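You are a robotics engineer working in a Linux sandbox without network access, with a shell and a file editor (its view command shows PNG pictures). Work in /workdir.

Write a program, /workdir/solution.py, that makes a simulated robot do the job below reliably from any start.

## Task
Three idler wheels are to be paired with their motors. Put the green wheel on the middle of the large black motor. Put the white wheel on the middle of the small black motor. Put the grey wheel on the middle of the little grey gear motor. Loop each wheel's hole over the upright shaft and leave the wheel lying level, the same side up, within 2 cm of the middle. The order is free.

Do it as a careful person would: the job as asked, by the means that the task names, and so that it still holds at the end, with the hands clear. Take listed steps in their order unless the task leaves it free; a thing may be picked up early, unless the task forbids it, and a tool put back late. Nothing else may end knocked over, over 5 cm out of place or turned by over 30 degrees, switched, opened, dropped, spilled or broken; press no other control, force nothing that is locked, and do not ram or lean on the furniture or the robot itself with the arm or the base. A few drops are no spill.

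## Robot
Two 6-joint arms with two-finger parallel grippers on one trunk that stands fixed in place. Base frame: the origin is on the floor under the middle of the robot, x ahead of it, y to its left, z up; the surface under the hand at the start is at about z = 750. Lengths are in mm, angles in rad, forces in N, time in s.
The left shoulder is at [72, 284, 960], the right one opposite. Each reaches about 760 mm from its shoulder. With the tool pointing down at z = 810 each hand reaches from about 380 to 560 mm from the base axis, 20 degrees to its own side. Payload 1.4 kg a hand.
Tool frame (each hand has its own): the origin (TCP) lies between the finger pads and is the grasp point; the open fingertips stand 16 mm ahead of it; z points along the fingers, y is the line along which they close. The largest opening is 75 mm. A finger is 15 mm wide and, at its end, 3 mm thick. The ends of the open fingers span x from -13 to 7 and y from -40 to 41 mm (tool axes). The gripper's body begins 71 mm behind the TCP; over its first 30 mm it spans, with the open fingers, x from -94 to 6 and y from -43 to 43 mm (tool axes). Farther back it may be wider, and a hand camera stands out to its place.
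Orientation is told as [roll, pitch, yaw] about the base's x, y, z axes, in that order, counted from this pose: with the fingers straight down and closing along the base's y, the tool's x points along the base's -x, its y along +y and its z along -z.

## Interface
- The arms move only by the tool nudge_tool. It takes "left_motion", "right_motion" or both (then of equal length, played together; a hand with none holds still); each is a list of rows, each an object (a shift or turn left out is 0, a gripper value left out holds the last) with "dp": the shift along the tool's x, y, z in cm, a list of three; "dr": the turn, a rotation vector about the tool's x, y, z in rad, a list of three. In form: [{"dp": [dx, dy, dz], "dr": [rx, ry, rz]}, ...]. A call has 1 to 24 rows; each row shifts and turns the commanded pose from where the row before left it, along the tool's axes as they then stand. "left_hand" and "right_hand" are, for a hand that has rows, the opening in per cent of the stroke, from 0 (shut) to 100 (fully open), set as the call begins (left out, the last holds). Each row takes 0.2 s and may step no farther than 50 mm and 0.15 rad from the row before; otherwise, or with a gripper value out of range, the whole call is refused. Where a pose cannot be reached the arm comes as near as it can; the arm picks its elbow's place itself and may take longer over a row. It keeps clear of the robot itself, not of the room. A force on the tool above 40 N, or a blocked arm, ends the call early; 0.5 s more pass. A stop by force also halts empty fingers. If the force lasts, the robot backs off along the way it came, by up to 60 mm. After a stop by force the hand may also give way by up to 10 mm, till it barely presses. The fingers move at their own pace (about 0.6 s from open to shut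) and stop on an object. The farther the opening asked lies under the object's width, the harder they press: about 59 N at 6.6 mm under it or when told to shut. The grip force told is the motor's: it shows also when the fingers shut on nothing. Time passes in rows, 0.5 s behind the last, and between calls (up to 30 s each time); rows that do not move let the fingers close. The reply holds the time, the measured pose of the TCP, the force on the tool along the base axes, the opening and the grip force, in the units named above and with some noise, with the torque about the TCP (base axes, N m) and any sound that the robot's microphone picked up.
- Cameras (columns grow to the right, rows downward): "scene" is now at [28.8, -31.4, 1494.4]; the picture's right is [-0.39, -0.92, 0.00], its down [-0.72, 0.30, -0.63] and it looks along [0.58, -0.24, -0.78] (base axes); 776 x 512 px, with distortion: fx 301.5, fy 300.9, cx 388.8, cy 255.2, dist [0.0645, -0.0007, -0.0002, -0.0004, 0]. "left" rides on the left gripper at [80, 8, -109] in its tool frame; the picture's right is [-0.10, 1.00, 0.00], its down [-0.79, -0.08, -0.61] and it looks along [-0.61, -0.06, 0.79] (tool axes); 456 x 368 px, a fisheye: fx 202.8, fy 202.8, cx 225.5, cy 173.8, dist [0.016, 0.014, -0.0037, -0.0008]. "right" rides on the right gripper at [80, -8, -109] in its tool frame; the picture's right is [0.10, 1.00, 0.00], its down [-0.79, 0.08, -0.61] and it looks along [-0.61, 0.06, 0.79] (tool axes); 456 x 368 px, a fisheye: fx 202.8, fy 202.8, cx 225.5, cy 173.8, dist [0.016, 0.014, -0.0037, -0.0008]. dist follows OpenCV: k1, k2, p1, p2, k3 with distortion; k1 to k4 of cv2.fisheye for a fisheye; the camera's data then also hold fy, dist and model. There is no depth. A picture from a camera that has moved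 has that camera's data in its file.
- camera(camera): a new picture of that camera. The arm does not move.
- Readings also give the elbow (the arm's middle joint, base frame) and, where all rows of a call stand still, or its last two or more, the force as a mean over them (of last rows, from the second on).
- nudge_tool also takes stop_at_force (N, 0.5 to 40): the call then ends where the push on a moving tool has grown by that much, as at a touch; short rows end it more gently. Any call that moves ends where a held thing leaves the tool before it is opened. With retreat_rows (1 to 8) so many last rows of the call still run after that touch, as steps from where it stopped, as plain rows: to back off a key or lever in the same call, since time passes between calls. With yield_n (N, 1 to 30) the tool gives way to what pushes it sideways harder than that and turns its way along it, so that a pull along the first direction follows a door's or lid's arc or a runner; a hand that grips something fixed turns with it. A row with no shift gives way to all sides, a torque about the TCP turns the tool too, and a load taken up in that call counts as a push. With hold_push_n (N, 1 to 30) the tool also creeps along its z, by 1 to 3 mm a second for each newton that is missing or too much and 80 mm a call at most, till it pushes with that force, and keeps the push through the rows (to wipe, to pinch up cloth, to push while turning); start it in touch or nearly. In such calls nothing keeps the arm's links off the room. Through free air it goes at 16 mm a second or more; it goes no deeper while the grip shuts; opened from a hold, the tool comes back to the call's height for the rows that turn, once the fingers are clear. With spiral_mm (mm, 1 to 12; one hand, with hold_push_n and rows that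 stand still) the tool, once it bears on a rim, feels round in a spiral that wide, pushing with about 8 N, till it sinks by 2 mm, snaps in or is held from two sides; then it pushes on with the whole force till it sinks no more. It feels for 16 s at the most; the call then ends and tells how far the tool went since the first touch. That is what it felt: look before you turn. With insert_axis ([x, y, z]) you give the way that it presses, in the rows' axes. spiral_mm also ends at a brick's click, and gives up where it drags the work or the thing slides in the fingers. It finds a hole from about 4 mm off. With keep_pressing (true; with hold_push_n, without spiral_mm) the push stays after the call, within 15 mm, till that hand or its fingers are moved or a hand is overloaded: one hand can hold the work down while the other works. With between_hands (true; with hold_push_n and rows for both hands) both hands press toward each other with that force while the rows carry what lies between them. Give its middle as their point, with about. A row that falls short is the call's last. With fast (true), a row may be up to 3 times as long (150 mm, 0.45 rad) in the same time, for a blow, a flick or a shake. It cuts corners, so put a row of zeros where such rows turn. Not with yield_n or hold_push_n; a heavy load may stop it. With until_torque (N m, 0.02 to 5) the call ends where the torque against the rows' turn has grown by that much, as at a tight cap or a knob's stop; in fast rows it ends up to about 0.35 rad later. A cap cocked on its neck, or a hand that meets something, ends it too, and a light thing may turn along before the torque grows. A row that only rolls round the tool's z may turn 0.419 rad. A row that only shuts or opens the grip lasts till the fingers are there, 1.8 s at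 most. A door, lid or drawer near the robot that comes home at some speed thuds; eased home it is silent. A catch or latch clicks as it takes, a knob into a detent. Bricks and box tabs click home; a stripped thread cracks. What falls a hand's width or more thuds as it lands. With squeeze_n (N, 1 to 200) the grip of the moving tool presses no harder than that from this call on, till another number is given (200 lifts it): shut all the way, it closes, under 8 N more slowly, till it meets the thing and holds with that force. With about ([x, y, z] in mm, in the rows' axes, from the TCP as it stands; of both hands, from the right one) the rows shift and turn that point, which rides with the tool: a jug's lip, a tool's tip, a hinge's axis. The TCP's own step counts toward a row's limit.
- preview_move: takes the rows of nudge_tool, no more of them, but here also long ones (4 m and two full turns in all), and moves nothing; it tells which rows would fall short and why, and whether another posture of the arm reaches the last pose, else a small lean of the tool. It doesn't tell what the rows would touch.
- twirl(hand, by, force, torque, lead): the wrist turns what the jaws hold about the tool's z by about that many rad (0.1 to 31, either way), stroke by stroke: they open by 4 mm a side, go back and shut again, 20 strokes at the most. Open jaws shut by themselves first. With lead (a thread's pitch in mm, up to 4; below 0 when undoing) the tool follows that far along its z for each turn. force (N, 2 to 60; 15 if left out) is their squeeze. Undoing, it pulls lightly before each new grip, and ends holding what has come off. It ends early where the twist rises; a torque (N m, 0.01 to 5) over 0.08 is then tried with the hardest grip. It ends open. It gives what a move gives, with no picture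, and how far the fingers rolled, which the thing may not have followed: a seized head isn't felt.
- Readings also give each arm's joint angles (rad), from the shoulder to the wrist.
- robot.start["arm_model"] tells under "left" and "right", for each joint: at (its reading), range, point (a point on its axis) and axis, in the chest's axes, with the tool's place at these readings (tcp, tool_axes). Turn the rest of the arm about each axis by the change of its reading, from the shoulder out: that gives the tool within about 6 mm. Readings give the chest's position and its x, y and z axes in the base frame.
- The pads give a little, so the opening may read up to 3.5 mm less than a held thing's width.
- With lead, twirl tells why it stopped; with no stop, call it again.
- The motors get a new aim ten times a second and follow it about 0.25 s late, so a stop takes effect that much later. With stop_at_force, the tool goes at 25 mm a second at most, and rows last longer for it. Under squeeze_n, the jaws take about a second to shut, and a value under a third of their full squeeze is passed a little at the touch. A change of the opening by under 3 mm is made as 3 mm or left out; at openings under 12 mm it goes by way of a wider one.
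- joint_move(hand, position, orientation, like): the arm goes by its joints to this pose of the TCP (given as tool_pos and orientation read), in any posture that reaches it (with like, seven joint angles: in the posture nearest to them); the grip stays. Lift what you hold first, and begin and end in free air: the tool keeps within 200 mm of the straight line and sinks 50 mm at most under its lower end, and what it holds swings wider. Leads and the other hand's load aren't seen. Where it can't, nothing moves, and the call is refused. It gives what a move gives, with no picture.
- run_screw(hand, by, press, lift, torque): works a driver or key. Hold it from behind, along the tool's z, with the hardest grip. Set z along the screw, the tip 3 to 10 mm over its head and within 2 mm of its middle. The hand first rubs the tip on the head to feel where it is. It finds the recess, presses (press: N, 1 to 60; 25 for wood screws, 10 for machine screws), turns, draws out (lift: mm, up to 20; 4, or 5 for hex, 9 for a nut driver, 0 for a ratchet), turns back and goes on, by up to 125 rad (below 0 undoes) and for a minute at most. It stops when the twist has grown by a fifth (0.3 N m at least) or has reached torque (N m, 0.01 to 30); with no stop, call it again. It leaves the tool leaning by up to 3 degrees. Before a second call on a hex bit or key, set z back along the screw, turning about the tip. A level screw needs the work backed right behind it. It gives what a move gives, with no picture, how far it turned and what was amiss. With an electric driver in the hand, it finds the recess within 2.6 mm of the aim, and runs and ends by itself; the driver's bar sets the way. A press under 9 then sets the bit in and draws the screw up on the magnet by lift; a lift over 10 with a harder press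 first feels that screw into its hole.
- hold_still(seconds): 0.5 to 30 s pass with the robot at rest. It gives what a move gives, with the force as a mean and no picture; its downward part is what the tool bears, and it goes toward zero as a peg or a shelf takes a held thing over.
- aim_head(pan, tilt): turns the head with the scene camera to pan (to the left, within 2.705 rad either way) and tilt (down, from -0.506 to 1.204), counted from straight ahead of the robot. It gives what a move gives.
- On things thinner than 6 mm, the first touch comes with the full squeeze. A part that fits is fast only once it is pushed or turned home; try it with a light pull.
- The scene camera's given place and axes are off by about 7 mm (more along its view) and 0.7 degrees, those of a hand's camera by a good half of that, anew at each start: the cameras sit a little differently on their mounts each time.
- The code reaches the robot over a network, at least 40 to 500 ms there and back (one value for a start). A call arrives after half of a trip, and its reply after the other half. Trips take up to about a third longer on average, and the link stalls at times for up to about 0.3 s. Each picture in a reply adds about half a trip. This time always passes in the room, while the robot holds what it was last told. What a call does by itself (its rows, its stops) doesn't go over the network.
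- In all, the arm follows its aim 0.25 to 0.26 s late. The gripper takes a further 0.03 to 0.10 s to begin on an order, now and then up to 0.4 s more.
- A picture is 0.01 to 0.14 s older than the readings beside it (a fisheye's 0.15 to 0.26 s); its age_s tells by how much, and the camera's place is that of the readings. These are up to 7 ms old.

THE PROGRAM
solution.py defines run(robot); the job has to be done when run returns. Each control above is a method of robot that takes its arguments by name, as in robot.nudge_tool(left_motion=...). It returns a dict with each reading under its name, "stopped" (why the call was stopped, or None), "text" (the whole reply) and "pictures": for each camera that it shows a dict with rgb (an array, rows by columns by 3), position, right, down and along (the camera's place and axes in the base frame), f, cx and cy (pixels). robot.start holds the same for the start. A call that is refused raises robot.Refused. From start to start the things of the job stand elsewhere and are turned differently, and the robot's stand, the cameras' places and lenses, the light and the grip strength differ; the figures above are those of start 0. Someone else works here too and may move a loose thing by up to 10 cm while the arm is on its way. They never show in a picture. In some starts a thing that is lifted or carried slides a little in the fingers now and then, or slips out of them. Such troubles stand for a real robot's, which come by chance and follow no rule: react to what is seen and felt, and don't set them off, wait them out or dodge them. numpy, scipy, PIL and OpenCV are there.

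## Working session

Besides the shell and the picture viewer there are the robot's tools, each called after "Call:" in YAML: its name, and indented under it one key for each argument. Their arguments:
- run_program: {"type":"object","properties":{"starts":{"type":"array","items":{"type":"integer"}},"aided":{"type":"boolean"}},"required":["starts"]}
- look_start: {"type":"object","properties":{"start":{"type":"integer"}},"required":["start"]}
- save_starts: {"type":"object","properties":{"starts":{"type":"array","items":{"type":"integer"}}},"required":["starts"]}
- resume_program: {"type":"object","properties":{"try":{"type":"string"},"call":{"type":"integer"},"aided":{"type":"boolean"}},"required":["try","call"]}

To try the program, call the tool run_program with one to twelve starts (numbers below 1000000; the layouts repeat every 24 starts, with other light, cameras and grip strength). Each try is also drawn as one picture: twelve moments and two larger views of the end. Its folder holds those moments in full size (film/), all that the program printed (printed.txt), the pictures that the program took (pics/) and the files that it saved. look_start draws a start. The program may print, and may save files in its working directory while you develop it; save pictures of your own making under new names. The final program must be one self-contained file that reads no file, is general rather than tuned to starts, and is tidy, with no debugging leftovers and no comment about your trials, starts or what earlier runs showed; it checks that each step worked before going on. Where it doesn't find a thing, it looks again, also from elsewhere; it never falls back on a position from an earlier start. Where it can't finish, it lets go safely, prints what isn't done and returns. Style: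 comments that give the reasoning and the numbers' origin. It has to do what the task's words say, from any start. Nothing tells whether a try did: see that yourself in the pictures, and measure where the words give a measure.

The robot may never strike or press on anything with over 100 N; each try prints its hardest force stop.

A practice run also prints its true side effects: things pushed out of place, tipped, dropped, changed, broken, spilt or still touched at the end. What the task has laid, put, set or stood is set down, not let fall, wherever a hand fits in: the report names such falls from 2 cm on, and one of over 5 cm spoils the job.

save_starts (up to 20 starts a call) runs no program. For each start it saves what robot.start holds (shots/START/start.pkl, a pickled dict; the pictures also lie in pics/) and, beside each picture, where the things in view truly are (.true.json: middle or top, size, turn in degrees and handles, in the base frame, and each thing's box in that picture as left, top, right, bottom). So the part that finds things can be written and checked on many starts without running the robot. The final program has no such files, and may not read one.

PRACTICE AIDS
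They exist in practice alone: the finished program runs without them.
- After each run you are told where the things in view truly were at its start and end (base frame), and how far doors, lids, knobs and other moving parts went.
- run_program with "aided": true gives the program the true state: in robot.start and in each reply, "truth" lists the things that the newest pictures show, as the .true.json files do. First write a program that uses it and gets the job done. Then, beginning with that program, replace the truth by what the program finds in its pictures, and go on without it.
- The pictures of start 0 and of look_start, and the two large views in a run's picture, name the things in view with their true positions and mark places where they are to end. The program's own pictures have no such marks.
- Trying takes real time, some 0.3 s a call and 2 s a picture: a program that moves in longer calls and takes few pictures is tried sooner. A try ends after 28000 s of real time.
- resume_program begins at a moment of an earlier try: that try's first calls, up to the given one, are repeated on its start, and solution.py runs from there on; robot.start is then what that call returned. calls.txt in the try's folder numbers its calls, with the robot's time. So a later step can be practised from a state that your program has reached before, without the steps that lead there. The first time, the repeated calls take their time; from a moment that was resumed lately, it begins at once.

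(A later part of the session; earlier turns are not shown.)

View /workdir/dev/v_setbacks2.png

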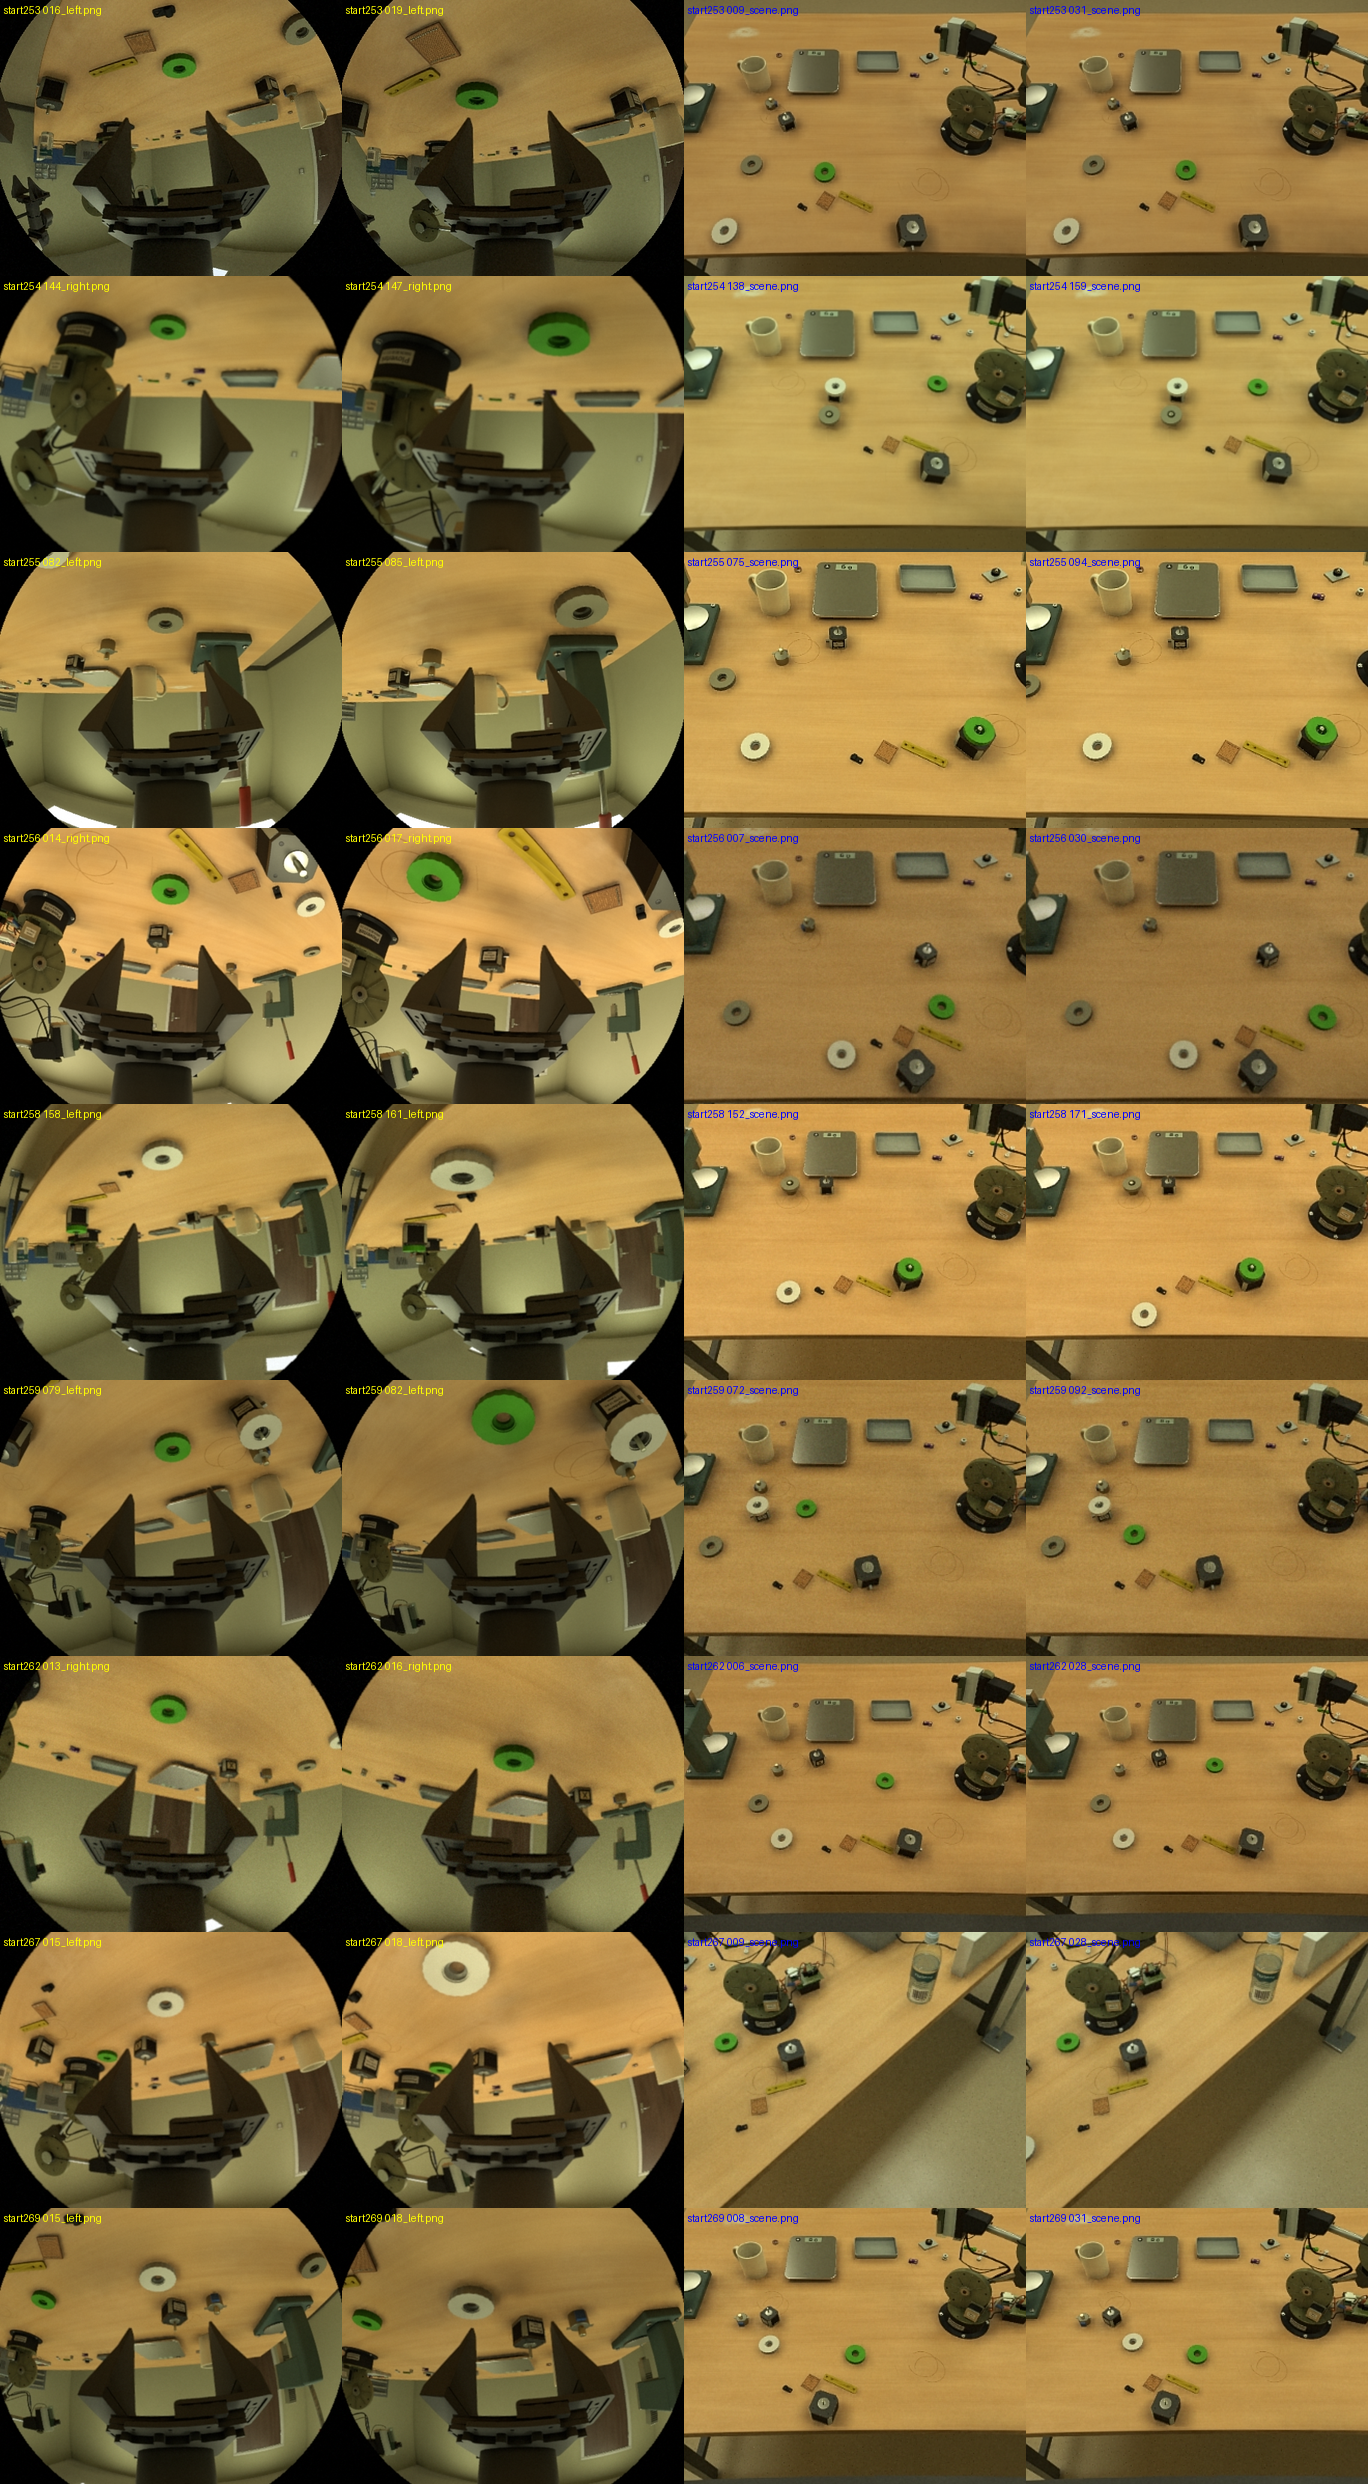

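View /workdir/runs/031_start267/film.png

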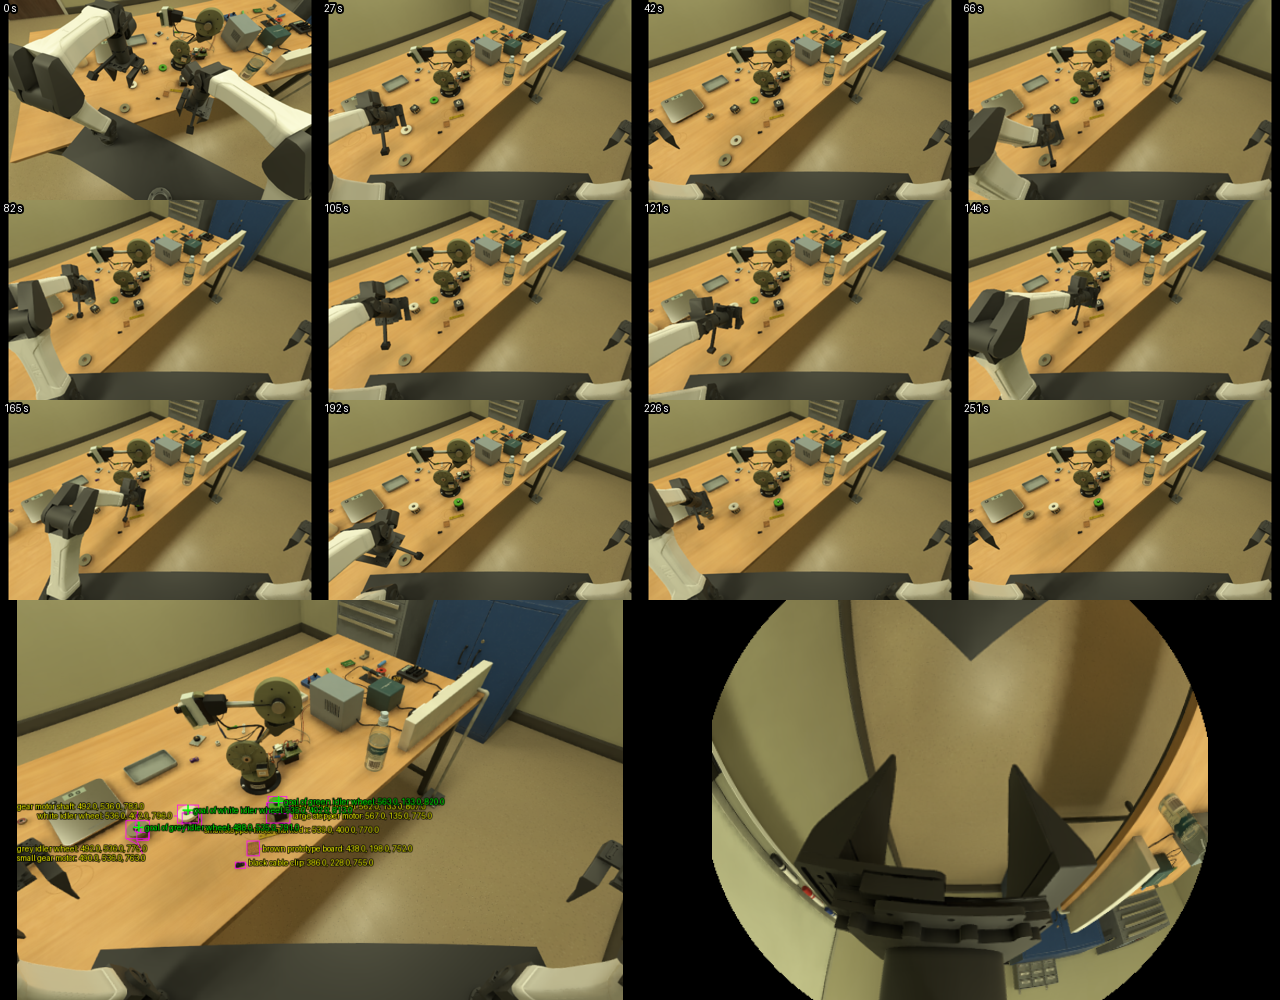

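```bash
cd /workdir && ls runs/032_start287 runs/032_start287/film; ls runs/032_start287/pics | tail -8; cmp solution.py final_v3.py && echo same; grep -n -i -E "trace|debug|truth|open\(|pickle|start [0-9]|trial|earlier run|TODO" solution.py; sed -n 1,330p solution.py
```

```text
runs/032_start287:
calls.txt
film
film.png
pics
printed.txt
solution.py

runs/032_start287/film:
00_0s.png
01_20s.png
02_39s.png
03_56s.png
04_80s.png
05_103s.png
06_124s.png
07_152s.png
08_181s.png
09_211s.png
10_243s.png
11_282s.png
196_right.json
196_right.png
198_right.json
198_right.png
202_right.json
202_right.png
209_scene.json
209_scene.png
same
554:    def is_open(self):
"""Put three idler wheels on the shafts of their motors.

The head camera maps the bench while both arms are parked. For each pair a
plan picks the arm and the lean of the tool that reach both parts and keep
clear of the rest. The arms truly lie centimetres from where they are read, so
all close work is steered by the hand camera: outline models of the wheel and
the motor are fitted in one picture, and only their offset is acted on. After
any setback the hands are freed and the bench is mapped anew.

Lengths are in mm and angles in rad.
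"""
import functools

import cv2
import numpy as np
from scipy.ndimage import minimum_filter1d
from scipy.spatial.transform import Rotation

BENCH = 750.0  # height of the bench, as the task gives it
UP = np.array([0.0, 0.0, 1.0])


class Setback(Exception):
    """A step did not work out; the bench has to be looked at anew."""


class OutOfSight(Setback):
    """A part that was being followed from picture to picture is gone."""

    def __init__(self, part):
        super().__init__(f"the {part.name} is not where it just was")
        self.part = part


# ------------------------------------------------------------------ geometry

def turn(vector):
    """The rotation matrix of a rotation vector."""
    return Rotation.from_rotvec(vector).as_matrix()


def turn_vector(matrix):
    return Rotation.from_matrix(matrix).as_rotvec()


def turn_onto(a, b):
    """The least rotation that takes unit vector a to unit vector b."""
    axis = np.cross(a, b)
    sine = np.linalg.norm(axis)
    return turn(axis * np.arctan2(sine, a @ b) / max(sine, 1e-9))


def angle_between(a, b):
    return np.arccos(np.clip(a @ b, -1, 1))


def length(vectors):
    return np.linalg.norm(vectors, axis=-1)


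def apart(a, b):
    """The distance of two places as seen from above."""
    return length(a[..., :2] - b[..., :2])


def at_height(xy, z):
    return np.concatenate([xy[..., :2], np.full(xy.shape[:-1] + (1,), z)], -1)


class Pose:
    """A frame with axes R (columns) and origin t; @ chains poses and points."""

    def __init__(self, R, t=(0, 0, 0)):
        self.R, self.t = np.array(R, float), np.array(t, float)

    def __matmul__(self, other):
        if isinstance(other, Pose):
            return Pose(self.R @ other.R, self @ other.t)
        return np.asarray(other, float) @ self.R.T + self.t

    def inverse(self):
        return Pose(self.R.T, -self.t @ self.R)

    def shifted(self, shift):
        return Pose(self.R, self.t + shift)

    @property
    def up(self):
        return self.R[:, 2]


# --------------------------------------------------------------------- parts

def circle(radius, x=0.0):
    angles = np.radians(range(0, 360, 5))
    return np.c_[x + radius * np.cos(angles), radius * np.sin(angles)]


def box(x0, x1, half_width):
    return np.array([[x0, -half_width], [x1, -half_width], [x1, half_width], [x0, half_width]])


def octagon(a, chamfer):
    b = a - chamfer
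    return np.array([[a, -b], [a, b], [b, a], [-b, a], [-a, b], [-a, -b], [-b, -a], [b, -a]])


class Prism:
    """An upright convex prism; `shows` names the edges that a picture has."""

    def __init__(self, corners, bottom, top, shows, solid=True):
        self.corners, self.bottom, self.top = corners, bottom, top
        self.shows, self.solid, self.round = shows, solid, len(corners) > 8
        sides = np.roll(corners, -1, 0) - corners
        self.girth = np.r_[0, np.cumsum(length(sides))]
        self.along = sides / length(sides)[:, None]
        self.outward = np.c_[self.along[:, 1], -self.along[:, 0]]
        self.normals = np.r_[at_height(self.outward, 0), [UP, -UP]]
        self.offsets = np.r_[(self.outward * corners).sum(1), top, -bottom]

    def edges(self, eye, step):
        """Rows of point and direction along the edges that face the eye."""
        front = ((eye[:2] - self.corners) * self.outward).sum(1) > 0
        way = np.arange(step / 2, self.girth[-1], step)
        side = np.searchsorted(self.girth, way) - 1
        rim = self.corners[side] + self.along[side] * (way - self.girth[side])[:, None]
        along = at_height(self.along[side], 0)
        rows = [np.zeros((0, 6))]
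        if "top" in self.shows:
            rows.append(np.c_[at_height(rim, self.top), along][front[side] | (eye[2] > self.top)])
        if "bottom" in self.shows:
            rows.append(np.c_[at_height(rim, self.bottom), along][front[side]])
        if "sides" in self.shows:
            before = np.roll(front, 1)
            for corner in self.corners[front != before if self.round else front | before]:
                heights = np.arange(self.bottom + step / 2, self.top, step)
                rows.append(np.reshape([[*corner, z, *UP] for z in heights], (-1, 6)))
        return np.vstack(rows)

    def hides(self, points, eye):
        """Whether the line from each point to the eye passes through."""
        outside = points @ self.normals.T - self.offsets + 0.05
        rate = (eye - points) @ self.normals.T
        cross = -outside / np.where(np.abs(rate) < 1e-9, 1e-9, rate)
        return np.where(rate < 0, cross, 0).max(1) < np.where(rate >= 0, cross, 1).min(1)


class Part:
    """A wheel or motor, with its origin under the middle of its body.

    The sizes are those of the prisms that best fit close pictures of it.
    `face` is a ring on the top face (inner and outer radius, height), `colour`
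    that ring's colour against the bench (see Picture.colours) and `spread` how
    that varies with the light. `yaws` are the turns that a search begins with.
    """

    def __init__(self, name, prisms, radius, face, colour, spread, yaws,
                 seat=0.0, shaft=None, plug=None):
        self.name, self.prisms, self.radius, self.face = name, prisms, radius, face
        self.colour, self.spread, self.yaws = np.array(colour), np.array(spread), yaws
        self.height = max(prism.top for prism in prisms)
        self.seat = seat  # height of the face that the wheel comes to lie on
        self.plug = plug  # a point on a blue plug that tells which way round it stands
        if shaft:
            self.shaft_x, shaft_radius = shaft
            self.play = BORE - shaft_radius

    def outline(self, eye, step):
        """Points and directions of all the edges that the eye sees."""
        rows = []
        for prism in self.prisms:
            edges = prism.edges(eye, step)
            for other in self.prisms:
                if other.solid and other is not prism:
                    edges = edges[~other.hides(edges[:, :3], eye)]
            rows.append(edges)
        return np.hsplit(np.vstack(rows), 2)


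BORE = 7.0  # radius of a wheel's hole at its underside; above it is widened
ALL_EDGES = "top bottom sides"


def idler_wheel(name, colour, spread):
    prisms = [Prism(circle(27.94), 0, 11.96, ALL_EDGES),
              Prism(circle(11.19), 11, 11.96, "top", solid=False)]
    return Part(name, prisms, 28, (14, 25, 12), colour, spread, [0.0])


def stepper_motor(name, half, chamfers, levels, boss, shaft):
    """Two end caps with a core between them, then a boss and the shaft."""
    cap, core = (octagon(half, chamfer) for chamfer in chamfers)
    core_bottom, core_top, top, seat, tip = levels
    prisms = [Prism(cap, 0, core_bottom, "bottom"),
              Prism(core, core_bottom, core_top, "bottom sides"),
              Prism(cap, core_top, top, "top bottom"),
              Prism(circle(boss), top, seat, "top"),
              Prism(circle(shaft), seat, tip, "top sides")]
    return Part(name, prisms, length(cap[0]), (boss + 2, half - 1, top),
                (0.45, -0.03, -0.7), (0.25, 0.14, 0.45), np.radians(range(0, 90, 10)),
                seat, (0.0, shaft))


def gear_motor(name):
    """A can with two ears and a plug; a thick hub stands off its middle."""
    shaft_x, hub = 3.96, 5.93
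    prisms = [Prism(circle(15.77), 0.33, 22.08, "bottom sides"),
              Prism(circle(15.53), 22.08, 23.08, "top"),
              Prism(circle(hub, shaft_x), 30, 37.15, "sides"),
              Prism(circle(5.42, shaft_x), 37.15, 38.15, "top"),
              Prism(box(-3.36, 3.36, 22.07), 21.97, 22.77, "top"),
              Prism(box(14.04, 19.98, 7.22), 3.05, 18.56, ALL_EDGES)]
    return Part(name, prisms, 22, (6, 14, 23), (0.42, 0.0, -0.3), (0.2, 0.12, 0.35),
                np.radians(range(0, 360, 15)), 23.08, (shaft_x, hub), (18.0, 0.0, 12.0))


MOTOR_OF = {
    idler_wheel("green wheel", (0.14, 0.77, -0.02), (0.3, 0.25, 0.35)):
        stepper_motor("large motor", half=28.26, chamfers=(8.22, 7.62),
                      levels=(6.49, 43.56, 48.61, 49.92, 66.45), boss=13.28, shaft=3.77),
    idler_wheel("white wheel", (0.54, -0.04, 0.28), (0.2, 0.12, 0.2)):
        stepper_motor("small motor", half=20.9, chamfers=(6.16, 5.62),
                      levels=(6.67, 32.95, 37.81, 39.16, 59.27), boss=9.73, shaft=2.48),
    idler_wheel("grey wheel", (0.39, 0.0, -0.22), (0.17, 0.12, 0.2)):
        gear_motor("gear motor"),
}
PARTS = [*MOTOR_OF, *MOTOR_OF.values()]


# ------------------------------------------------------------------ pictures

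class Sighting:
    """A part's pose as fitted in a picture; quality is the share of its
    outline that lies on an edge there."""

    def __init__(self, pose, quality):
        self.pose, self.quality = pose, quality


class Grid:
    """Square cells of the bench round a centre."""

    CELL = 2.0  # about one pixel of the head camera

    def __init__(self, centre, reach_x, reach_y):
        x = centre[0] + np.arange(-reach_x, reach_x + 1, self.CELL)
        y = centre[1] + np.arange(-reach_y, reach_y + 1, self.CELL)
        self.xy = np.stack(np.meshgrid(x, y, indexing="ij"), -1)

    def read(self, values, places):
        """The values of the cells under some places."""
        cells = np.round((places[..., :2] - self.xy[0, 0]) / self.CELL).astype(int)
        cells = cells.clip(0, np.array(values.shape) - 1)
        return values[cells[..., 0], cells[..., 1]]

    def ring(self, inner, outer):
        """A filter that takes the mean over a ring."""
        steps = np.arange(-(outer // self.CELL), outer // self.CELL + 1) * self.CELL
        radius = np.hypot(*np.meshgrid(steps, steps))
        inside = ((radius >= inner) & (radius <= outer)).astype(np.float32)
        return inside / inside.sum()


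class Picture:
    """A camera picture with its lens, and the ways to find parts in it."""

    def __init__(self, data):
        axes = np.array([data["right"], data["down"], data["along"]], float).T
        self.camera = Pose(Rotation.from_matrix(axes).as_matrix(), data["position"])
        self.focal = np.array([data["f"], data["fy"]])
        self.centre = np.array([data["cx"], data["cy"]])
        self.distortion, self.fisheye = data["dist"], data["model"] == "fisheye"
        # How far the bench's height and slope may be from what the camera's
        # given place says: the head is off by 7 mm and 0.7 degrees, a hand
        # by a centimetre or two and up to 6 degrees.
        self.height_doubt, self.tilt_doubt = (20.0, 0.07) if self.fisheye else (3.0, 0.015)
        # Farther off, a hand sees the bench so flat that any clutter passes for a part.
        self.range = 520.0 if self.fisheye else np.inf
        rgb = np.asarray(data["rgb"], np.float32)
        self.hidden = np.zeros(rgb.shape[:2], np.uint8)
        # Blur mixes light, so only in linear light is an edge where it seems.
        self.light = cv2.GaussianBlur((rgb / 255) ** 2.2, (0, 0), 0.5)
        # In logarithms the lamp's colour and strength are mere offsets: blue
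        # against red, green against both, and brightness. What is added
        # beforehand keeps the grain of the dark parts down.
        red, green, blue = cv2.split(np.log(rgb + 6))
        self.colours = np.dstack([blue - red, green - (red + blue) / 2, green])
        smooth = cv2.GaussianBlur(np.log(rgb + 25), (0, 0), 1.0)
        dx, dy = cv2.Sobel(smooth, -1, 1, 0) / 8, cv2.Sobel(smooth, -1, 0, 1) / 8
        self.slopes = np.dstack([(dx * dx).sum(2), 2 * (dx * dy).sum(2), (dy * dy).sum(2)])

    def project(self, points):
        """Pixels of points in the base frame, by OpenCV's lens models."""
        x, y, z = np.moveaxis((points - self.camera.t) @ self.camera.R, -1, 0)
        if self.fisheye:
            radius = np.hypot(x, y) + 1e-9
            angle = np.arctan2(radius, z)
            gain = angle / radius * np.polyval([*self.distortion[::-1], 1], angle ** 2)
            u, v = x * gain, y * gain
        else:
            k1, k2, p1, p2, k3 = self.distortion
            x, y = x / np.maximum(z, 1), y / np.maximum(z, 1)
            r2 = np.minimum(x * x + y * y, 9)  # far outside, the polynomial would fold back
            gain = np.polyval([k3, k2, k1, 1], r2)
            u = x * gain + 2 * p1 * x * y + p2 * (r2 + 2 * x * x)
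            v = y * gain + 2 * p2 * x * y + p1 * (r2 + 2 * y * y)
        return np.stack([u, v], -1) * self.focal + self.centre

    def pixel_rates(self, points):
        """How each point's pixel changes with its x, y and z."""
        pixels, step = self.project(points), 0.01
        changes = [self.project(points + step * axis) - pixels for axis in np.eye(3)]
        return np.stack(changes, -1) / step

    def shows(self, pixels):
        rows, columns = self.hidden.shape
        u, v = np.moveaxis(np.round(pixels).astype(int), -1, 0)
        inside = (u > 3) & (u < columns - 4) & (v > 3) & (v < rows - 4)
        return inside & (self.hidden[v.clip(0, rows - 1), u.clip(0, columns - 1)] == 0)

    def hide(self, part, pose):
        """Leave out of later searches what a part covers, and its blurred rim."""
        corners = np.vstack([at_height(prism.corners, z)
                             for prism in part.prisms for z in (prism.bottom, prism.top)])
        hull = cv2.convexHull(np.round(self.project(pose @ corners)).astype(np.int32))
        cv2.fillConvexPoly(self.hidden, hull, 1)
        cv2.polylines(self.hidden, [hull], True, 1, 5)

    def dark_tip(self, root, tip):
        """The pixel at the end of a dark finger that should run from root to
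```

```bash
cd /workdir && sed -n 330,850p solution.py
```

```text
        """The pixel at the end of a dark finger that should run from root to
        tip, or None where the background is too dark to tell."""
        root, tip = self.project(root), self.project(tip)
        corner = np.round((root + tip) / 2).astype(int) - 40
        window = self.light[corner[1]:corner[1] + 81, corner[0]:corner[0] + 81, 0]
        dark, bright = np.percentile(window, [12, 70])  # the finger fills about a quarter
        labels = cv2.connectedComponents(np.uint8(window < 0.8 * dark + 0.2 * bright))[1]
        label = labels[tuple(np.round(root - corner).astype(int)[::-1])]
        pixels = np.argwhere(labels == label)[:, ::-1] + corner
        pixels = pixels[length(pixels - tip) < 24]
        if label == 0 or bright < 4 * dark or len(pixels) == 0:
            return None
        forward = (tip - root) / length(tip - root)
        behind = (pixels @ forward).max() - pixels @ forward
        if (behind < 4).sum() > 26:  # the end is about 4 pixels wide; more is something else
            return None
        return pixels[behind < 1.5].mean(0) + 2 * forward  # blur rounds the end off

    # -- fitting a part's outline

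    def outline(self, part, pose, spacing):
        """Visible outline points, `spacing` pixels apart, with their pixels,
        normals and weights."""
        pixel_size = length(pose.t - self.camera.t) / self.focal[0]
        points, directions = part.outline(pose.inverse() @ self.camera.t, spacing * pixel_size)
        points = pose @ points
        pixels = self.project(points)
        along = (self.project(points + 0.1 * directions @ pose.R.T) - pixels) / 0.1
        normals = np.c_[along[:, 1], -along[:, 0]] / length(along)[:, None]
        weights = np.minimum(length(along) * pixel_size, 1)  # foreshortened edges count less
        seen = self.shows(pixels)
        return points[seen], pixels[seen], normals[seen], weights[seen]

    def slide(self, part, pose, reach):
        """Shift the outline by up to `reach` pixels onto the best edges;
        returns how well these run along it, and the shifted pose."""
        points, pixels, normals, weights = self.outline(part, pose, 2.0)
        if len(points) < 10:
            return -1.0, pose
        shifts = np.mgrid[-reach:reach + 1, -reach:reach + 1].reshape(2, -1).T
        u, v = np.moveaxis(np.round(pixels).astype(int) + shifts[:, None], -1, 0)
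        rows, columns = self.hidden.shape
        slopes = self.slopes[v.clip(0, rows - 1), u.clip(0, columns - 1)]
        across = (slopes * np.c_[normals[:, 0] ** 2, normals.prod(1), normals[:, 1] ** 2]).sum(-1)
        total = slopes[..., 0] + slopes[..., 2]
        grain = 0.04  # slopes of the wood and of the sensor's noise stay under this
        scores = (2 * across - total) / (total + grain ** 2) @ weights / weights.sum()
        shift = np.linalg.pinv(self.pixel_rates(points.mean(0))) @ shifts[scores.argmax()]
        return scores.max(), pose.shifted(shift)

    def nearest_edges(self, pixels, normals, reach):
        """Offset and contrast of the best edge along each normal."""
        steps = np.arange(-reach - 1, reach + 1.01, 0.5)
        lines = pixels[:, None] + steps[:, None] * normals[:, None]
        sideways = 0.7 * np.c_[-normals[:, 1], normals[:, 0]][:, None]
        profiles = sum(cv2.remap(self.light, np.float32(line), None, cv2.INTER_CUBIC,
                                 borderMode=cv2.BORDER_REPLICATE)
                       for line in (lines - sideways, lines + sideways)) / 2
        slope = length(profiles[:, 2:] - profiles[:, :-2])
        before, here, after = slope[:, :-2], slope[:, 1:-1], slope[:, 2:]
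        contrast = here / (length(profiles[:, 2:-2]) + 0.02) * ((here > before) & (here >= after))
        # A parabola through three slopes puts the edge between the steps.
        peak = steps[2:-2] + 0.25 * (before - after) / np.minimum(before - 2 * here + after, -1e-9)
        nearness = np.exp(-0.5 * (steps[2:-2] / (0.6 * reach)) ** 2)
        best = np.arange(len(pixels)), (contrast * nearness).argmax(1)
        return np.where(contrast[best] > 0, peak[best], 0), contrast[best]

    def fit(self, part, guess, height_doubt=None, tilt_doubt=None, yaw_doubt=0.3):
        """Fit the pose to the edges by robust least squares; the doubts tell
        how far it may well be from the guess."""
        height_doubt, tilt_doubt = height_doubt or self.height_doubt, tilt_doubt or self.tilt_doubt
        prior = np.array([100, 100, height_doubt, tilt_doubt, tilt_doubt, yaw_doubt]) ** -2.0
        pose = guess
        for reach in (3, 3, 2, 2, 1.5, 1.5):
            points, pixels, normals, weights = self.outline(part, pose, 1.3)
            if len(points) < 15:
                return Sighting(pose, 0.0)
            offsets, contrast = self.nearest_edges(pixels, normals, reach)
            rates = np.einsum("ni,nij->nj", normals, self.pixel_rates(points))
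            rates = np.c_[rates, np.cross(points - pose.t, rates) @ pose.R]
            back = np.r_[guess.t - pose.t, turn_vector(pose.R.T @ guess.R)]
            trust, misses = weights * contrast ** 2 / (contrast ** 2 + 0.12 ** 2), offsets
            for _ in range(4):
                weighted = rates.T * trust / (1 + (4 * misses / reach) ** 2)
                step = np.linalg.solve(weighted @ rates + np.diag(prior),
                                       weighted @ offsets + prior * back)
                misses = offsets - rates @ step
            pose = Pose(pose.R @ turn(step[3:]), pose.t + step[:3])
        on_edge = (np.abs(misses) < 0.7) & (contrast > 0.08)
        return Sighting(pose, weights[on_edge].sum() / weights.sum())

    def follow(self, part, guess, reach, **doubts):
        """Find again a part that is within `reach` pixels of the guess."""
        return self.fit(part, self.slide(part, guess, reach)[1], **doubts)

    # -- searching the bench

    def from_above(self, grid, height):
        """The grid's colours at a height, against the bench round each cell,
        with which cells are seen and which show bare bench."""
        pixels = np.float32(self.project(at_height(grid.xy, BENCH + height)))
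        colours = cv2.remap(self.colours, pixels, None, cv2.INTER_LINEAR)
        seen = self.shows(pixels) & (apart(grid.xy, self.camera.t) < self.range)
        # The bench is the reddest of the wide surfaces, and fills much of the grid.
        samples = colours[seen] if seen.any() else colours[0]
        colours -= np.median(samples[samples[:, 0] <= np.median(samples[:, 0])], 0)
        # Grey things are bluer than the wood by 0.4; shadows are less dark than black parts.
        bare = (seen & (cv2.blur(colours[..., 0], (2, 2)) < 0.22)
                & (np.abs(colours[..., 1]) < 0.25) & (colours[..., 2] > -0.8))
        window = (61, 61)  # twice a wheel's width
        weight = cv2.blur(np.float32(bare), window)[..., None] + 1e-3
        return colours - cv2.blur(colours * bare[..., None], window) / weight, seen, bare

    def likely_places(self, part, grid, lift):
        """The best cells where the part's top face shows with bench all round
        it, as (score, place)."""
        inner, outer, height = part.face
        colours, seen, bare_above = self.from_above(grid, height + lift)
        bare_below = self.from_above(grid, 0)[2]
        match = seen * np.exp(-0.5 * (((colours - part.colour) / part.spread) ** 2).sum(-1))

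        def share(values, ring):
            """The mean over what is seen of a ring round each cell, if that is most of it."""
            total, count = (cv2.filter2D(np.float32(v), -1, ring) for v in (values, seen))
            return total / np.maximum(count, 0.7)

        # Beyond the part the bench shows at the face's height, before it at the foot's.
        bare = seen & (bare_above | bare_below)
        score = (share(match, grid.ring(inner, outer))
                 * share(bare, grid.ring(part.radius + 4, part.radius + 7)))
        peaks = (score == cv2.dilate(score, np.ones((11, 11)))) & (score > 0.1)
        # Any wide grey thing gives a handful of peaks, which only the outline can rule out.
        return sorted(zip(score[peaks], grid.xy[peaks]), key=lambda peak: -peak[0])[:8]

    def right_way_round(self, part, sighting):
        """Seen along its hub's offset, the gear motor has nearly the same
        outline when turned half round; its plug tells the two apart."""
        def merit(seen):
            plug, can = (cv2.getRectSubPix(self.colours[..., 0], (3, 3), pixel.tolist()).mean()
                         for pixel in self.project(seen.pose @ [part.plug, part.seat * UP]))
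            return seen.quality + 0.4 * np.clip(plug - can - 0.2, 0, 0.6)

        turned = sighting.pose @ Pose(turn(np.pi * UP))
        return max(sighting, self.follow(part, turned, 2), key=merit)

    def find(self, part, grid, lift=0.0):
        """All sightings of a part on the grid, `lift` above the bench, as
        (score, pose) with the best first."""
        depths, reach = ((0.9, 1.0, 1.1), 6) if self.fisheye else ((1.0,), 2)
        found = []
        for score, place in self.likely_places(part, grid, lift):
            sight = at_height(place, BENCH + lift + part.face[2]) - self.camera.t
            guesses = [Pose(turn(yaw * UP), self.camera.t + depth * sight - part.face[2] * UP)
                       for yaw in part.yaws for depth in depths]
            slid = sorted((self.slide(part, g, reach) for g in guesses), key=lambda s: -s[0])
            best = max((self.fit(part, pose) for _, pose in slid[:3]), key=lambda s: s.quality)
            if part.plug:
                best = self.right_way_round(part, best)
            found.append((score * best.quality ** 2, best.pose))
        return sorted(found, key=lambda find: -find[0])


# ---------------------------------------------------------------------- arms

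TOOL_DOWN = np.diag([-1.0, 1.0, -1.0])  # the tool's axes at orientation zero
FINGER_CORNER = np.array([7.0, 0.0, 16.0])  # lowest point of a leaning hand
# The tallest shaft is 66 mm; the rest is for the arm's sag, lag and misreading.
CARRY_HEIGHT = 110.0
SWING_RADIUS = 320.0  # an arm swings drawn in, short of the tall things on the bench
MOST_ROWS = 24  # in one call


def heading_frame(place, heading, up=UP):
    """A frame on the bench with x along the heading; `up` is the bench's
    normal as the arm's readings have it."""
    return Pose(turn_onto(UP, up) @ turn(heading * UP), place)


def nose_up(angle):
    """The turn in a heading frame that raises its x axis."""
    return Pose(turn([0, -angle, 0]))


def grip_pose(pitch):
    """The tool in the heading frame of a wheel that it grips by the rim.

    The fingers lean forward by `pitch`, with their corners 1.5 mm over the
    bench. The middle of the 15 mm wide pads is then up to 7.5 mm ahead of
    the corners, and right over them when they lean by 0.8.
    """
    axes = nose_up(pitch).R @ TOOL_DOWN
    return Pose(axes, [-7.5 * (1 - pitch / 0.8), 0, 1.5] - axes @ FINGER_CORNER)


class Arm:
    """One arm with its gripper and camera."""

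    def __init__(self, robot, side):
        self.robot, self.side, self.readings = robot, side, robot.start
        self.mount = self.tool.inverse() @ robot.start["pictures"][side]["position"]
        self.mount_errors = []
        model = robot.start["arm_model"][side]
        chest = Pose(np.array(robot.start["chest axes"]).T, robot.start["chest position"])
        self.movable = np.ptp(model["range"], axis=1) > 0.1  # one listed joint is fixed
        self.home, self.ranges, points, axes = (
            np.array(model[key])[self.movable] for key in ("at", "range", "point", "axis"))
        self.points, self.axes = chest @ points, axes @ chest.R.T / length(axes)[:, None]
        self.home_tool = chest @ Pose(np.array(model["tool_axes"]).T, model["tcp"])
        self.shoulder = self.points[0, :2]  # the first joint turns about the vertical

    @property
    def tool(self):
        axes = Rotation.from_euler("xyz", self.readings[self.side + "_orientation"]).as_matrix()
        return Pose(axes @ TOOL_DOWN, self.readings[self.side + "_tool_pos"])

    @property
    def joints(self):
        return np.array(self.readings[self.side + "_joint angles"])[self.movable]

    @property
    def gap(self):
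        return self.readings[self.side + "_finger_gap"]

    @property
    def is_open(self):
        return self.gap > 70  # of 75

    @property
    def holds_wheel(self):
        return 49 < self.gap < 59  # 56 mm wide, less the pads' give

    # -- kinematics

    def chain(self, joints):
        """The tool's axes and place, and the joints' points and axes, for
        many postures at once."""
        R, t = np.tile(np.eye(3), (len(joints), 1, 1)), np.zeros((len(joints), 3))
        points, axes = [], []
        for point, axis, change in zip(self.points, self.axes, (joints - self.home).T):
            points.append(R @ point + t)
            axes.append(R @ axis)
            step = turn(change[:, None] * axis)
            t, R = t + np.einsum("nij,nj->ni", R, point - step @ point), R @ step
        tool = self.home_tool
        return R @ tool.R, R @ tool.t + t, np.stack(points, 1), np.stack(axes, 1)

    def postures(self, poses):
        """For each pose the joints' points, and by how much the arm could still
        stretch: -1 where it does not get there with 0.08 to spare in every joint."""
        goal_R, goal_t = np.array([p.R for p in poses]), np.array([p.t for p in poses])
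        joints = np.tile(self.home, (len(poses), 1))
        lever = 200.0  # weighs turns against shifts
        damping = 50 * np.eye(len(self.home))  # keeps the steps finite at a straight elbow
        for _ in range(30):
            R, t, points, axes = self.chain(joints)
            miss = np.c_[goal_t - t, lever * turn_vector(goal_R @ R.transpose(0, 2, 1))]
            rates = np.concatenate([np.cross(axes, t[:, None] - points), lever * axes], -1)
            step = np.linalg.solve(rates @ rates.transpose(0, 2, 1) + damping,
                                   rates @ miss[..., None])[..., 0]
            step /= np.maximum(np.abs(step).max(1, keepdims=True) / 0.3, 1)
            joints = np.clip(joints + step, self.ranges[:, 0] + 0.08, self.ranges[:, 1] - 0.08)
        upper_arm, forearm = (np.cross(points[:, i + 1] - points[:, i], axes[:, 1]) for i in (1, 2))
        spare = length(upper_arm) + length(forearm) - length(upper_arm + forearm)
        return points, np.where(length(miss) < 1, spare, -1.0)

    def bearing(self, place):
        x, y = place[:2] - self.shoulder
        return np.arctan2(y, x)

    def round_shoulder(self, pose):
        """Bearing, radius and height of a pose, and its axes without the bearing."""
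        bearing = self.bearing(pose.t)
        cylinder = np.array([bearing, apart(pose.t, self.shoulder), pose.t[2]])
        return cylinder, turn(-bearing * UP) @ pose.R

    def from_shoulder(self, cylinder, axes):
        bearing, radius, height = cylinder
        return Pose(turn(bearing * UP), [*self.shoulder, 0]) @ Pose(axes, [radius, 0, height])

    def drawn_in(self, pose):
        (bearing, radius, height), axes = self.round_shoulder(pose)
        return self.from_shoulder((bearing, min(radius, SWING_RADIUS), height), axes)

    def arc(self, start, goal, step, twist_step=0.12):
        """Poses from start to goal on an arc round the shoulder."""
        first, first_axes = self.round_shoulder(start)
        last, last_axes = self.round_shoulder(goal)
        change, twist = last - first, turn_vector(first_axes.T @ last_axes)
        way = length(change * [max(first[1], last[1]), 1, 1])
        count = int(max(way / step, (length(twist) + abs(change[0])) / twist_step)) + 1
        return [self.from_shoulder(first + change * share, first_axes @ turn(twist * share))
                for share in np.linspace(0, 1, count + 1)[1:]]

    # -- moves

    def rows(self, poses):
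        """Rows through poses, counted from where the tool is read to be.

        The command leads the soft arm by its sag and friction, and rows
        counted from the reading keep that lead.
        """
        steps = [before.inverse() @ after for before, after in zip([self.tool] + poses, poses)]
        return [{"dp": (s.t / 10).tolist(), "dr": turn_vector(s.R).tolist()} for s in steps]

    def can_go(self, poses):
        """Ask the robot, which also knows where the arm would meet its own trunk."""
        path = self.arc(self.tool, self.drawn_in(poses[0]), 150, 0.5) + poses
        reply = self.robot.preview_move(**{self.side + "_motion": self.rows(path)})
        return "fall short" not in reply["text"]

    def send(self, rows, **options):
        for first in range(0, len(rows), MOST_ROWS):
            motion = {self.side + "_motion": rows[first:first + MOST_ROWS]}
            self.readings = self.robot.nudge_tool(**motion, **options)
            if self.readings["stopped"]:
                raise Setback(f"the {self.side} arm was stopped ({self.readings['stopped']})")

    def move(self, goal, step=35.0):
        """Go to a pose; the last row rests, since a picture is 0.26 s old."""
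        self.send(self.rows(self.arc(self.tool, goal, step)) + [{}])

    def set_fingers(self, opening, **options):
        """Six rows cover the second that the jaws take, and their delay."""
        self.send([{}] * 6, **{self.side + "_hand": opening}, **options)

    def rise(self, height):
        """Straight up; friction swallows up to 2 cm, so the rest is made up."""
        for _ in range(3):
            missing = height - self.tool.t[2]
            if missing > 4:
                self.move(self.tool.shifted(missing * UP), 15.0)

    def swing_up(self, height):
        """Lift by the shoulder alone. When all joints turn back, friction frees
        them one by one, and what the tool presses on is dragged sideways."""
        _, _, points, axes = self.chain(self.joints[None])
        point, axis = points[0, 1], axes[0, 1]
        angle = height / np.cross(axis, self.tool.t - point)[2]
        turns = [turn(share * angle * axis) for share in np.linspace(0.2, 1, 5)]
        self.send(self.rows([Pose(R, point - R @ point) @ self.tool for R in turns]) + [{}])

    def withdraw(self):
        """Up and back by the way that the plan has found clear."""
        self.rise(BENCH + 75)
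        (bearing, radius, height), axes = self.round_shoulder(self.tool)
        height = max(height, BENCH + CARRY_HEIGHT + 20)
        if radius > SWING_RADIUS + 10:
            back = min((radius - SWING_RADIUS) / 5, 40)  # a stretched arm cannot rise straight
            self.move(self.from_shoulder((bearing, radius - back, height), axes))
            self.rise(height - 5)
            self.move(self.drawn_in(self.tool))
        self.rise(height - 5)

    def travel(self, goal):
        """Draw in, swing round and reach out again."""
        self.withdraw()
        self.move(self.drawn_in(goal).shifted(10 * UP))
        self.rise(goal.t[2])
        self.move(goal)

    def park(self):
        """Out to its own side, clear of the head's view and the other arm."""
        goal = self.from_shoulder((0.9 * np.sign(self.shoulder[1]), 220, BENCH + 230), TOOL_DOWN)
        if length(goal.t - self.tool.t) > 40:
            self.withdraw()
            self.rise(BENCH + 180)
            self.move(goal)

    # -- the hand's camera

    def look(self):
        """A hand picture, with the camera's place put right by the fingertips.

        The camera sits about 4 mm off its given place, as much as a grip may
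        be off. Each picture of the open fingers measures that.
        """
        for _ in range(3):
            picture = Picture(self.robot.camera(camera=self.side)["pictures"][self.side])
            if length(picture.camera.t - self.tool @ self.mount) < 2.5:
                break
            # The arm has crept on since its last reading, so the picture may lag.
            self.readings = self.robot.hold_still(seconds=0.5)
        if self.is_open:
            self.measure_mount(picture)
        if self.mount_errors:
            picture.camera = picture.camera.shifted(self.tool.R @ np.median(self.mount_errors, 0))
        return picture

    def measure_mount(self, picture):
        """Note the shift of the camera that brings both fingertips to where they show."""
        rates, misses = [], []
        for side in (1, -1):
            tip = self.tool @ (FINGER_CORNER + [0, side * (self.gap / 2 + 0.7), 0])
            seen = picture.dark_tip(self.tool @ [0, side * (self.gap / 2 + 5), -20], tip)
            if seen is None:
                return
            rates.append(picture.pixel_rates(tip) @ self.tool.R)
            misses.append(picture.project(tip) - seen)
        error, residue = np.linalg.lstsq(np.vstack(rates), np.concatenate(misses), rcond=None)[:2]
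        if length(error) < 18 and residue.sum() < 6:  # else one tip was mistaken
            self.mount_errors.append(error)


# ------------------------------------------------------------------ planning

HAND_CAMERA = np.array([80.0, 0.0, -112.0])
# Balls that cover the open hand, as tool x, y, z and radius: fingertips,
# fingers, body, wrist, the camera's bracket and the camera.
HAND = np.array([[-4, 40, 10, 11], [-4, -40, 10, 11], [-6, 44, -20, 13], [-6, -44, -20, 13],
                 [-14, 42, -52, 20], [-14, -42, -52, 20], [-14, 0, -85, 22],
                 [-50, 25, -90, 28], [-50, -25, -90, 28], [-44, 0, -170, 50],
                 [45, 0, -122, 20], [*HAND_CAMERA, 20]])
FOREARM_RADIUS = 45.0
# The robot keeps a hand camera 195 ahead of the base's axis and 105 from the
# shoulder's; 20 more leave room for corrections.
TRUNK_FRONT, SHOULDER_ROOM = 215.0, 125.0
# Leaning forward lengthens the reach; beyond 0.8 the camera would meet the bench.
PITCHES = np.linspace(0, 0.8, 11)
SIDE_TURNS = np.linspace(-1.75, 1.75, 15)  # of the hand against its arm
# Over a motor the camera has room to spare, and a hole passes a shaft aslant.
TILTS = (0.0, 0.08, 0.16, 0.26)
# An arm that could stretch by less than this is nearly straight and moves in
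# jerks; under a fifth of it, it wanders by more than any hole forgives.
EASY_REACH = 35.0


def penalty(shortfall, scale):
    """Costs are squared shortfalls; 1 is a slight drawback, 10 a real risk."""
    return (np.maximum(shortfall, 0) / scale) ** 2


class Stance:
    """How an arm stands at a part: the fingers' heading, their pitch against
    the wheel, and the wheel's own tilt."""

    def __init__(self, arm, part, place, heading, pitch, tilt=0.0):
        self.arm, self.place, self.cost = arm, place, 0.0
        self.heading, self.pitch, self.tilt = heading, pitch, tilt
        self.frame = heading_frame(at_height(place, BENCH), heading)
        self.grip = nose_up(tilt) @ grip_pose(pitch)
        self.low = self.frame @ self.grip.shifted(part.seat * UP)
        self.above = self.frame @ self.grip.shifted((part.height + 25) * UP)
        self.camera = self.low @ HAND_CAMERA
        # From a little way back the place lies well inside the hand's picture.
        back = min(70 * (pitch + tilt), max(self.camera[0] - TRUNK_FRONT, 0))
        self.look = self.frame @ self.grip.shifted([-back, 0, CARRY_HEIGHT])

    def in_reach(self):
        return self.arm.can_go([self.look, self.above, self.low])


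class Bench:
    """What is known of the bench: the parts' places and what else stands there."""

    def __init__(self):
        self.reach = Grid((500, 0), 340, 700)  # all that the arms can get at
        self.grid = Grid((680, 0), 520, 900)  # with what the head sees behind them
        self.places, self.finished = {}, set()
        self.failed = []  # stances that led to a setback
        self.in_vain = []  # parts with the places where a hand did not find them
        self.eye = self.to_edge = self.to_clutter = self.to_tall = self.short_of_tall = None

    def note(self, part, pose):
        self.places[part] = at_height(pose.t, BENCH)

    def strike_off(self, part):
        self.in_vain.append((part, self.places.pop(part)))

    def credit(self, part, place):
        """A sighting counts less for each time that the part was not found there."""
        return 0.7 ** sum(missed is part and apart(at, place) < 30 for missed, at in self.in_vain)

    def failures_at(self, place):
        return [stance for stance in self.failed if apart(stance.place, place) < 30]

    def map_obstacles(self, picture):
        """Distances to whatever is not bench in a head picture with the parts hidden."""
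        def distance_to(mask):
            return cv2.distanceTransform(np.uint8(mask == 0), cv2.DIST_L2, 5) * Grid.CELL

        _, seen, bare = picture.from_above(self.grid, 0)
        # Before the bench begins, the floor and the robot itself show.
        begun = np.maximum.accumulate(cv2.erode(np.uint8(bare), np.ones((7, 7))), 0) > 0
        taken = np.uint8(seen & ~bare & begun)
        self.to_edge = distance_to(~begun)
        self.to_clutter = distance_to(cv2.morphologyEx(taken, cv2.MORPH_OPEN, np.ones((3, 3))))
        # One picture gives no heights: what is wider than 45 mm counts as
        # tall, with all that hangs on to it.
        taken = cv2.morphologyEx(taken, cv2.MORPH_CLOSE, np.ones((3, 3)))
        disc = cv2.getStructuringElement(cv2.MORPH_ELLIPSE, (23, 23))
        bulk = cv2.morphologyEx(taken, cv2.MORPH_OPEN, disc)
        labels = cv2.connectedComponents(taken)[1]
        tall = np.isin(labels, labels[bulk > 0])
        bulk = tall & (cv2.dilate(bulk, disc) > 0)  # with the corners that the disc has cut off
        self.to_tall = distance_to(tall) - distance_to(~tall)
        # A tall thing begins at its nearest foot, and may overhang that by a
        # hand's length to either side: 25 sectors of 0.01 rad.
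        self.eye = picture.camera.t
        rays = self.grid.xy - self.eye[:2]
        sectors = np.round((np.arctan2(rays[..., 1], rays[..., 0]) + np.pi) / 0.01).astype(int)
        feet = np.full(sectors.max() + 1, 2000.0)
        np.minimum.at(feet, sectors[bulk], length(rays[bulk]))
        self.short_of_tall = minimum_filter1d(feet, 51)[sectors] - length(rays)

    def crowding(self, balls, radii, ignored):
        """The cost of how near rows of balls come to the things on the bench.

        The arm may be 20 mm from where it is read; the tall things, which are
        known only roughly, get 35.
        """
        cost = 0.0
        for part, place in self.places.items():
            if part not in ignored:
                beside = apart(balls, place) - part.radius
                above = balls[..., 2] - place[2] - part.height
                gap = np.where((beside > 0) & (above > 0),
                               np.hypot(beside, above), np.maximum(beside, above))
                cost = cost + penalty(20 - (gap - radii).min(1), 7)
        # A ball is free if it stays short of the tall things, if the head sees
        # bare bench behind it, or if it is over bare bench and too low for an overhang.
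```

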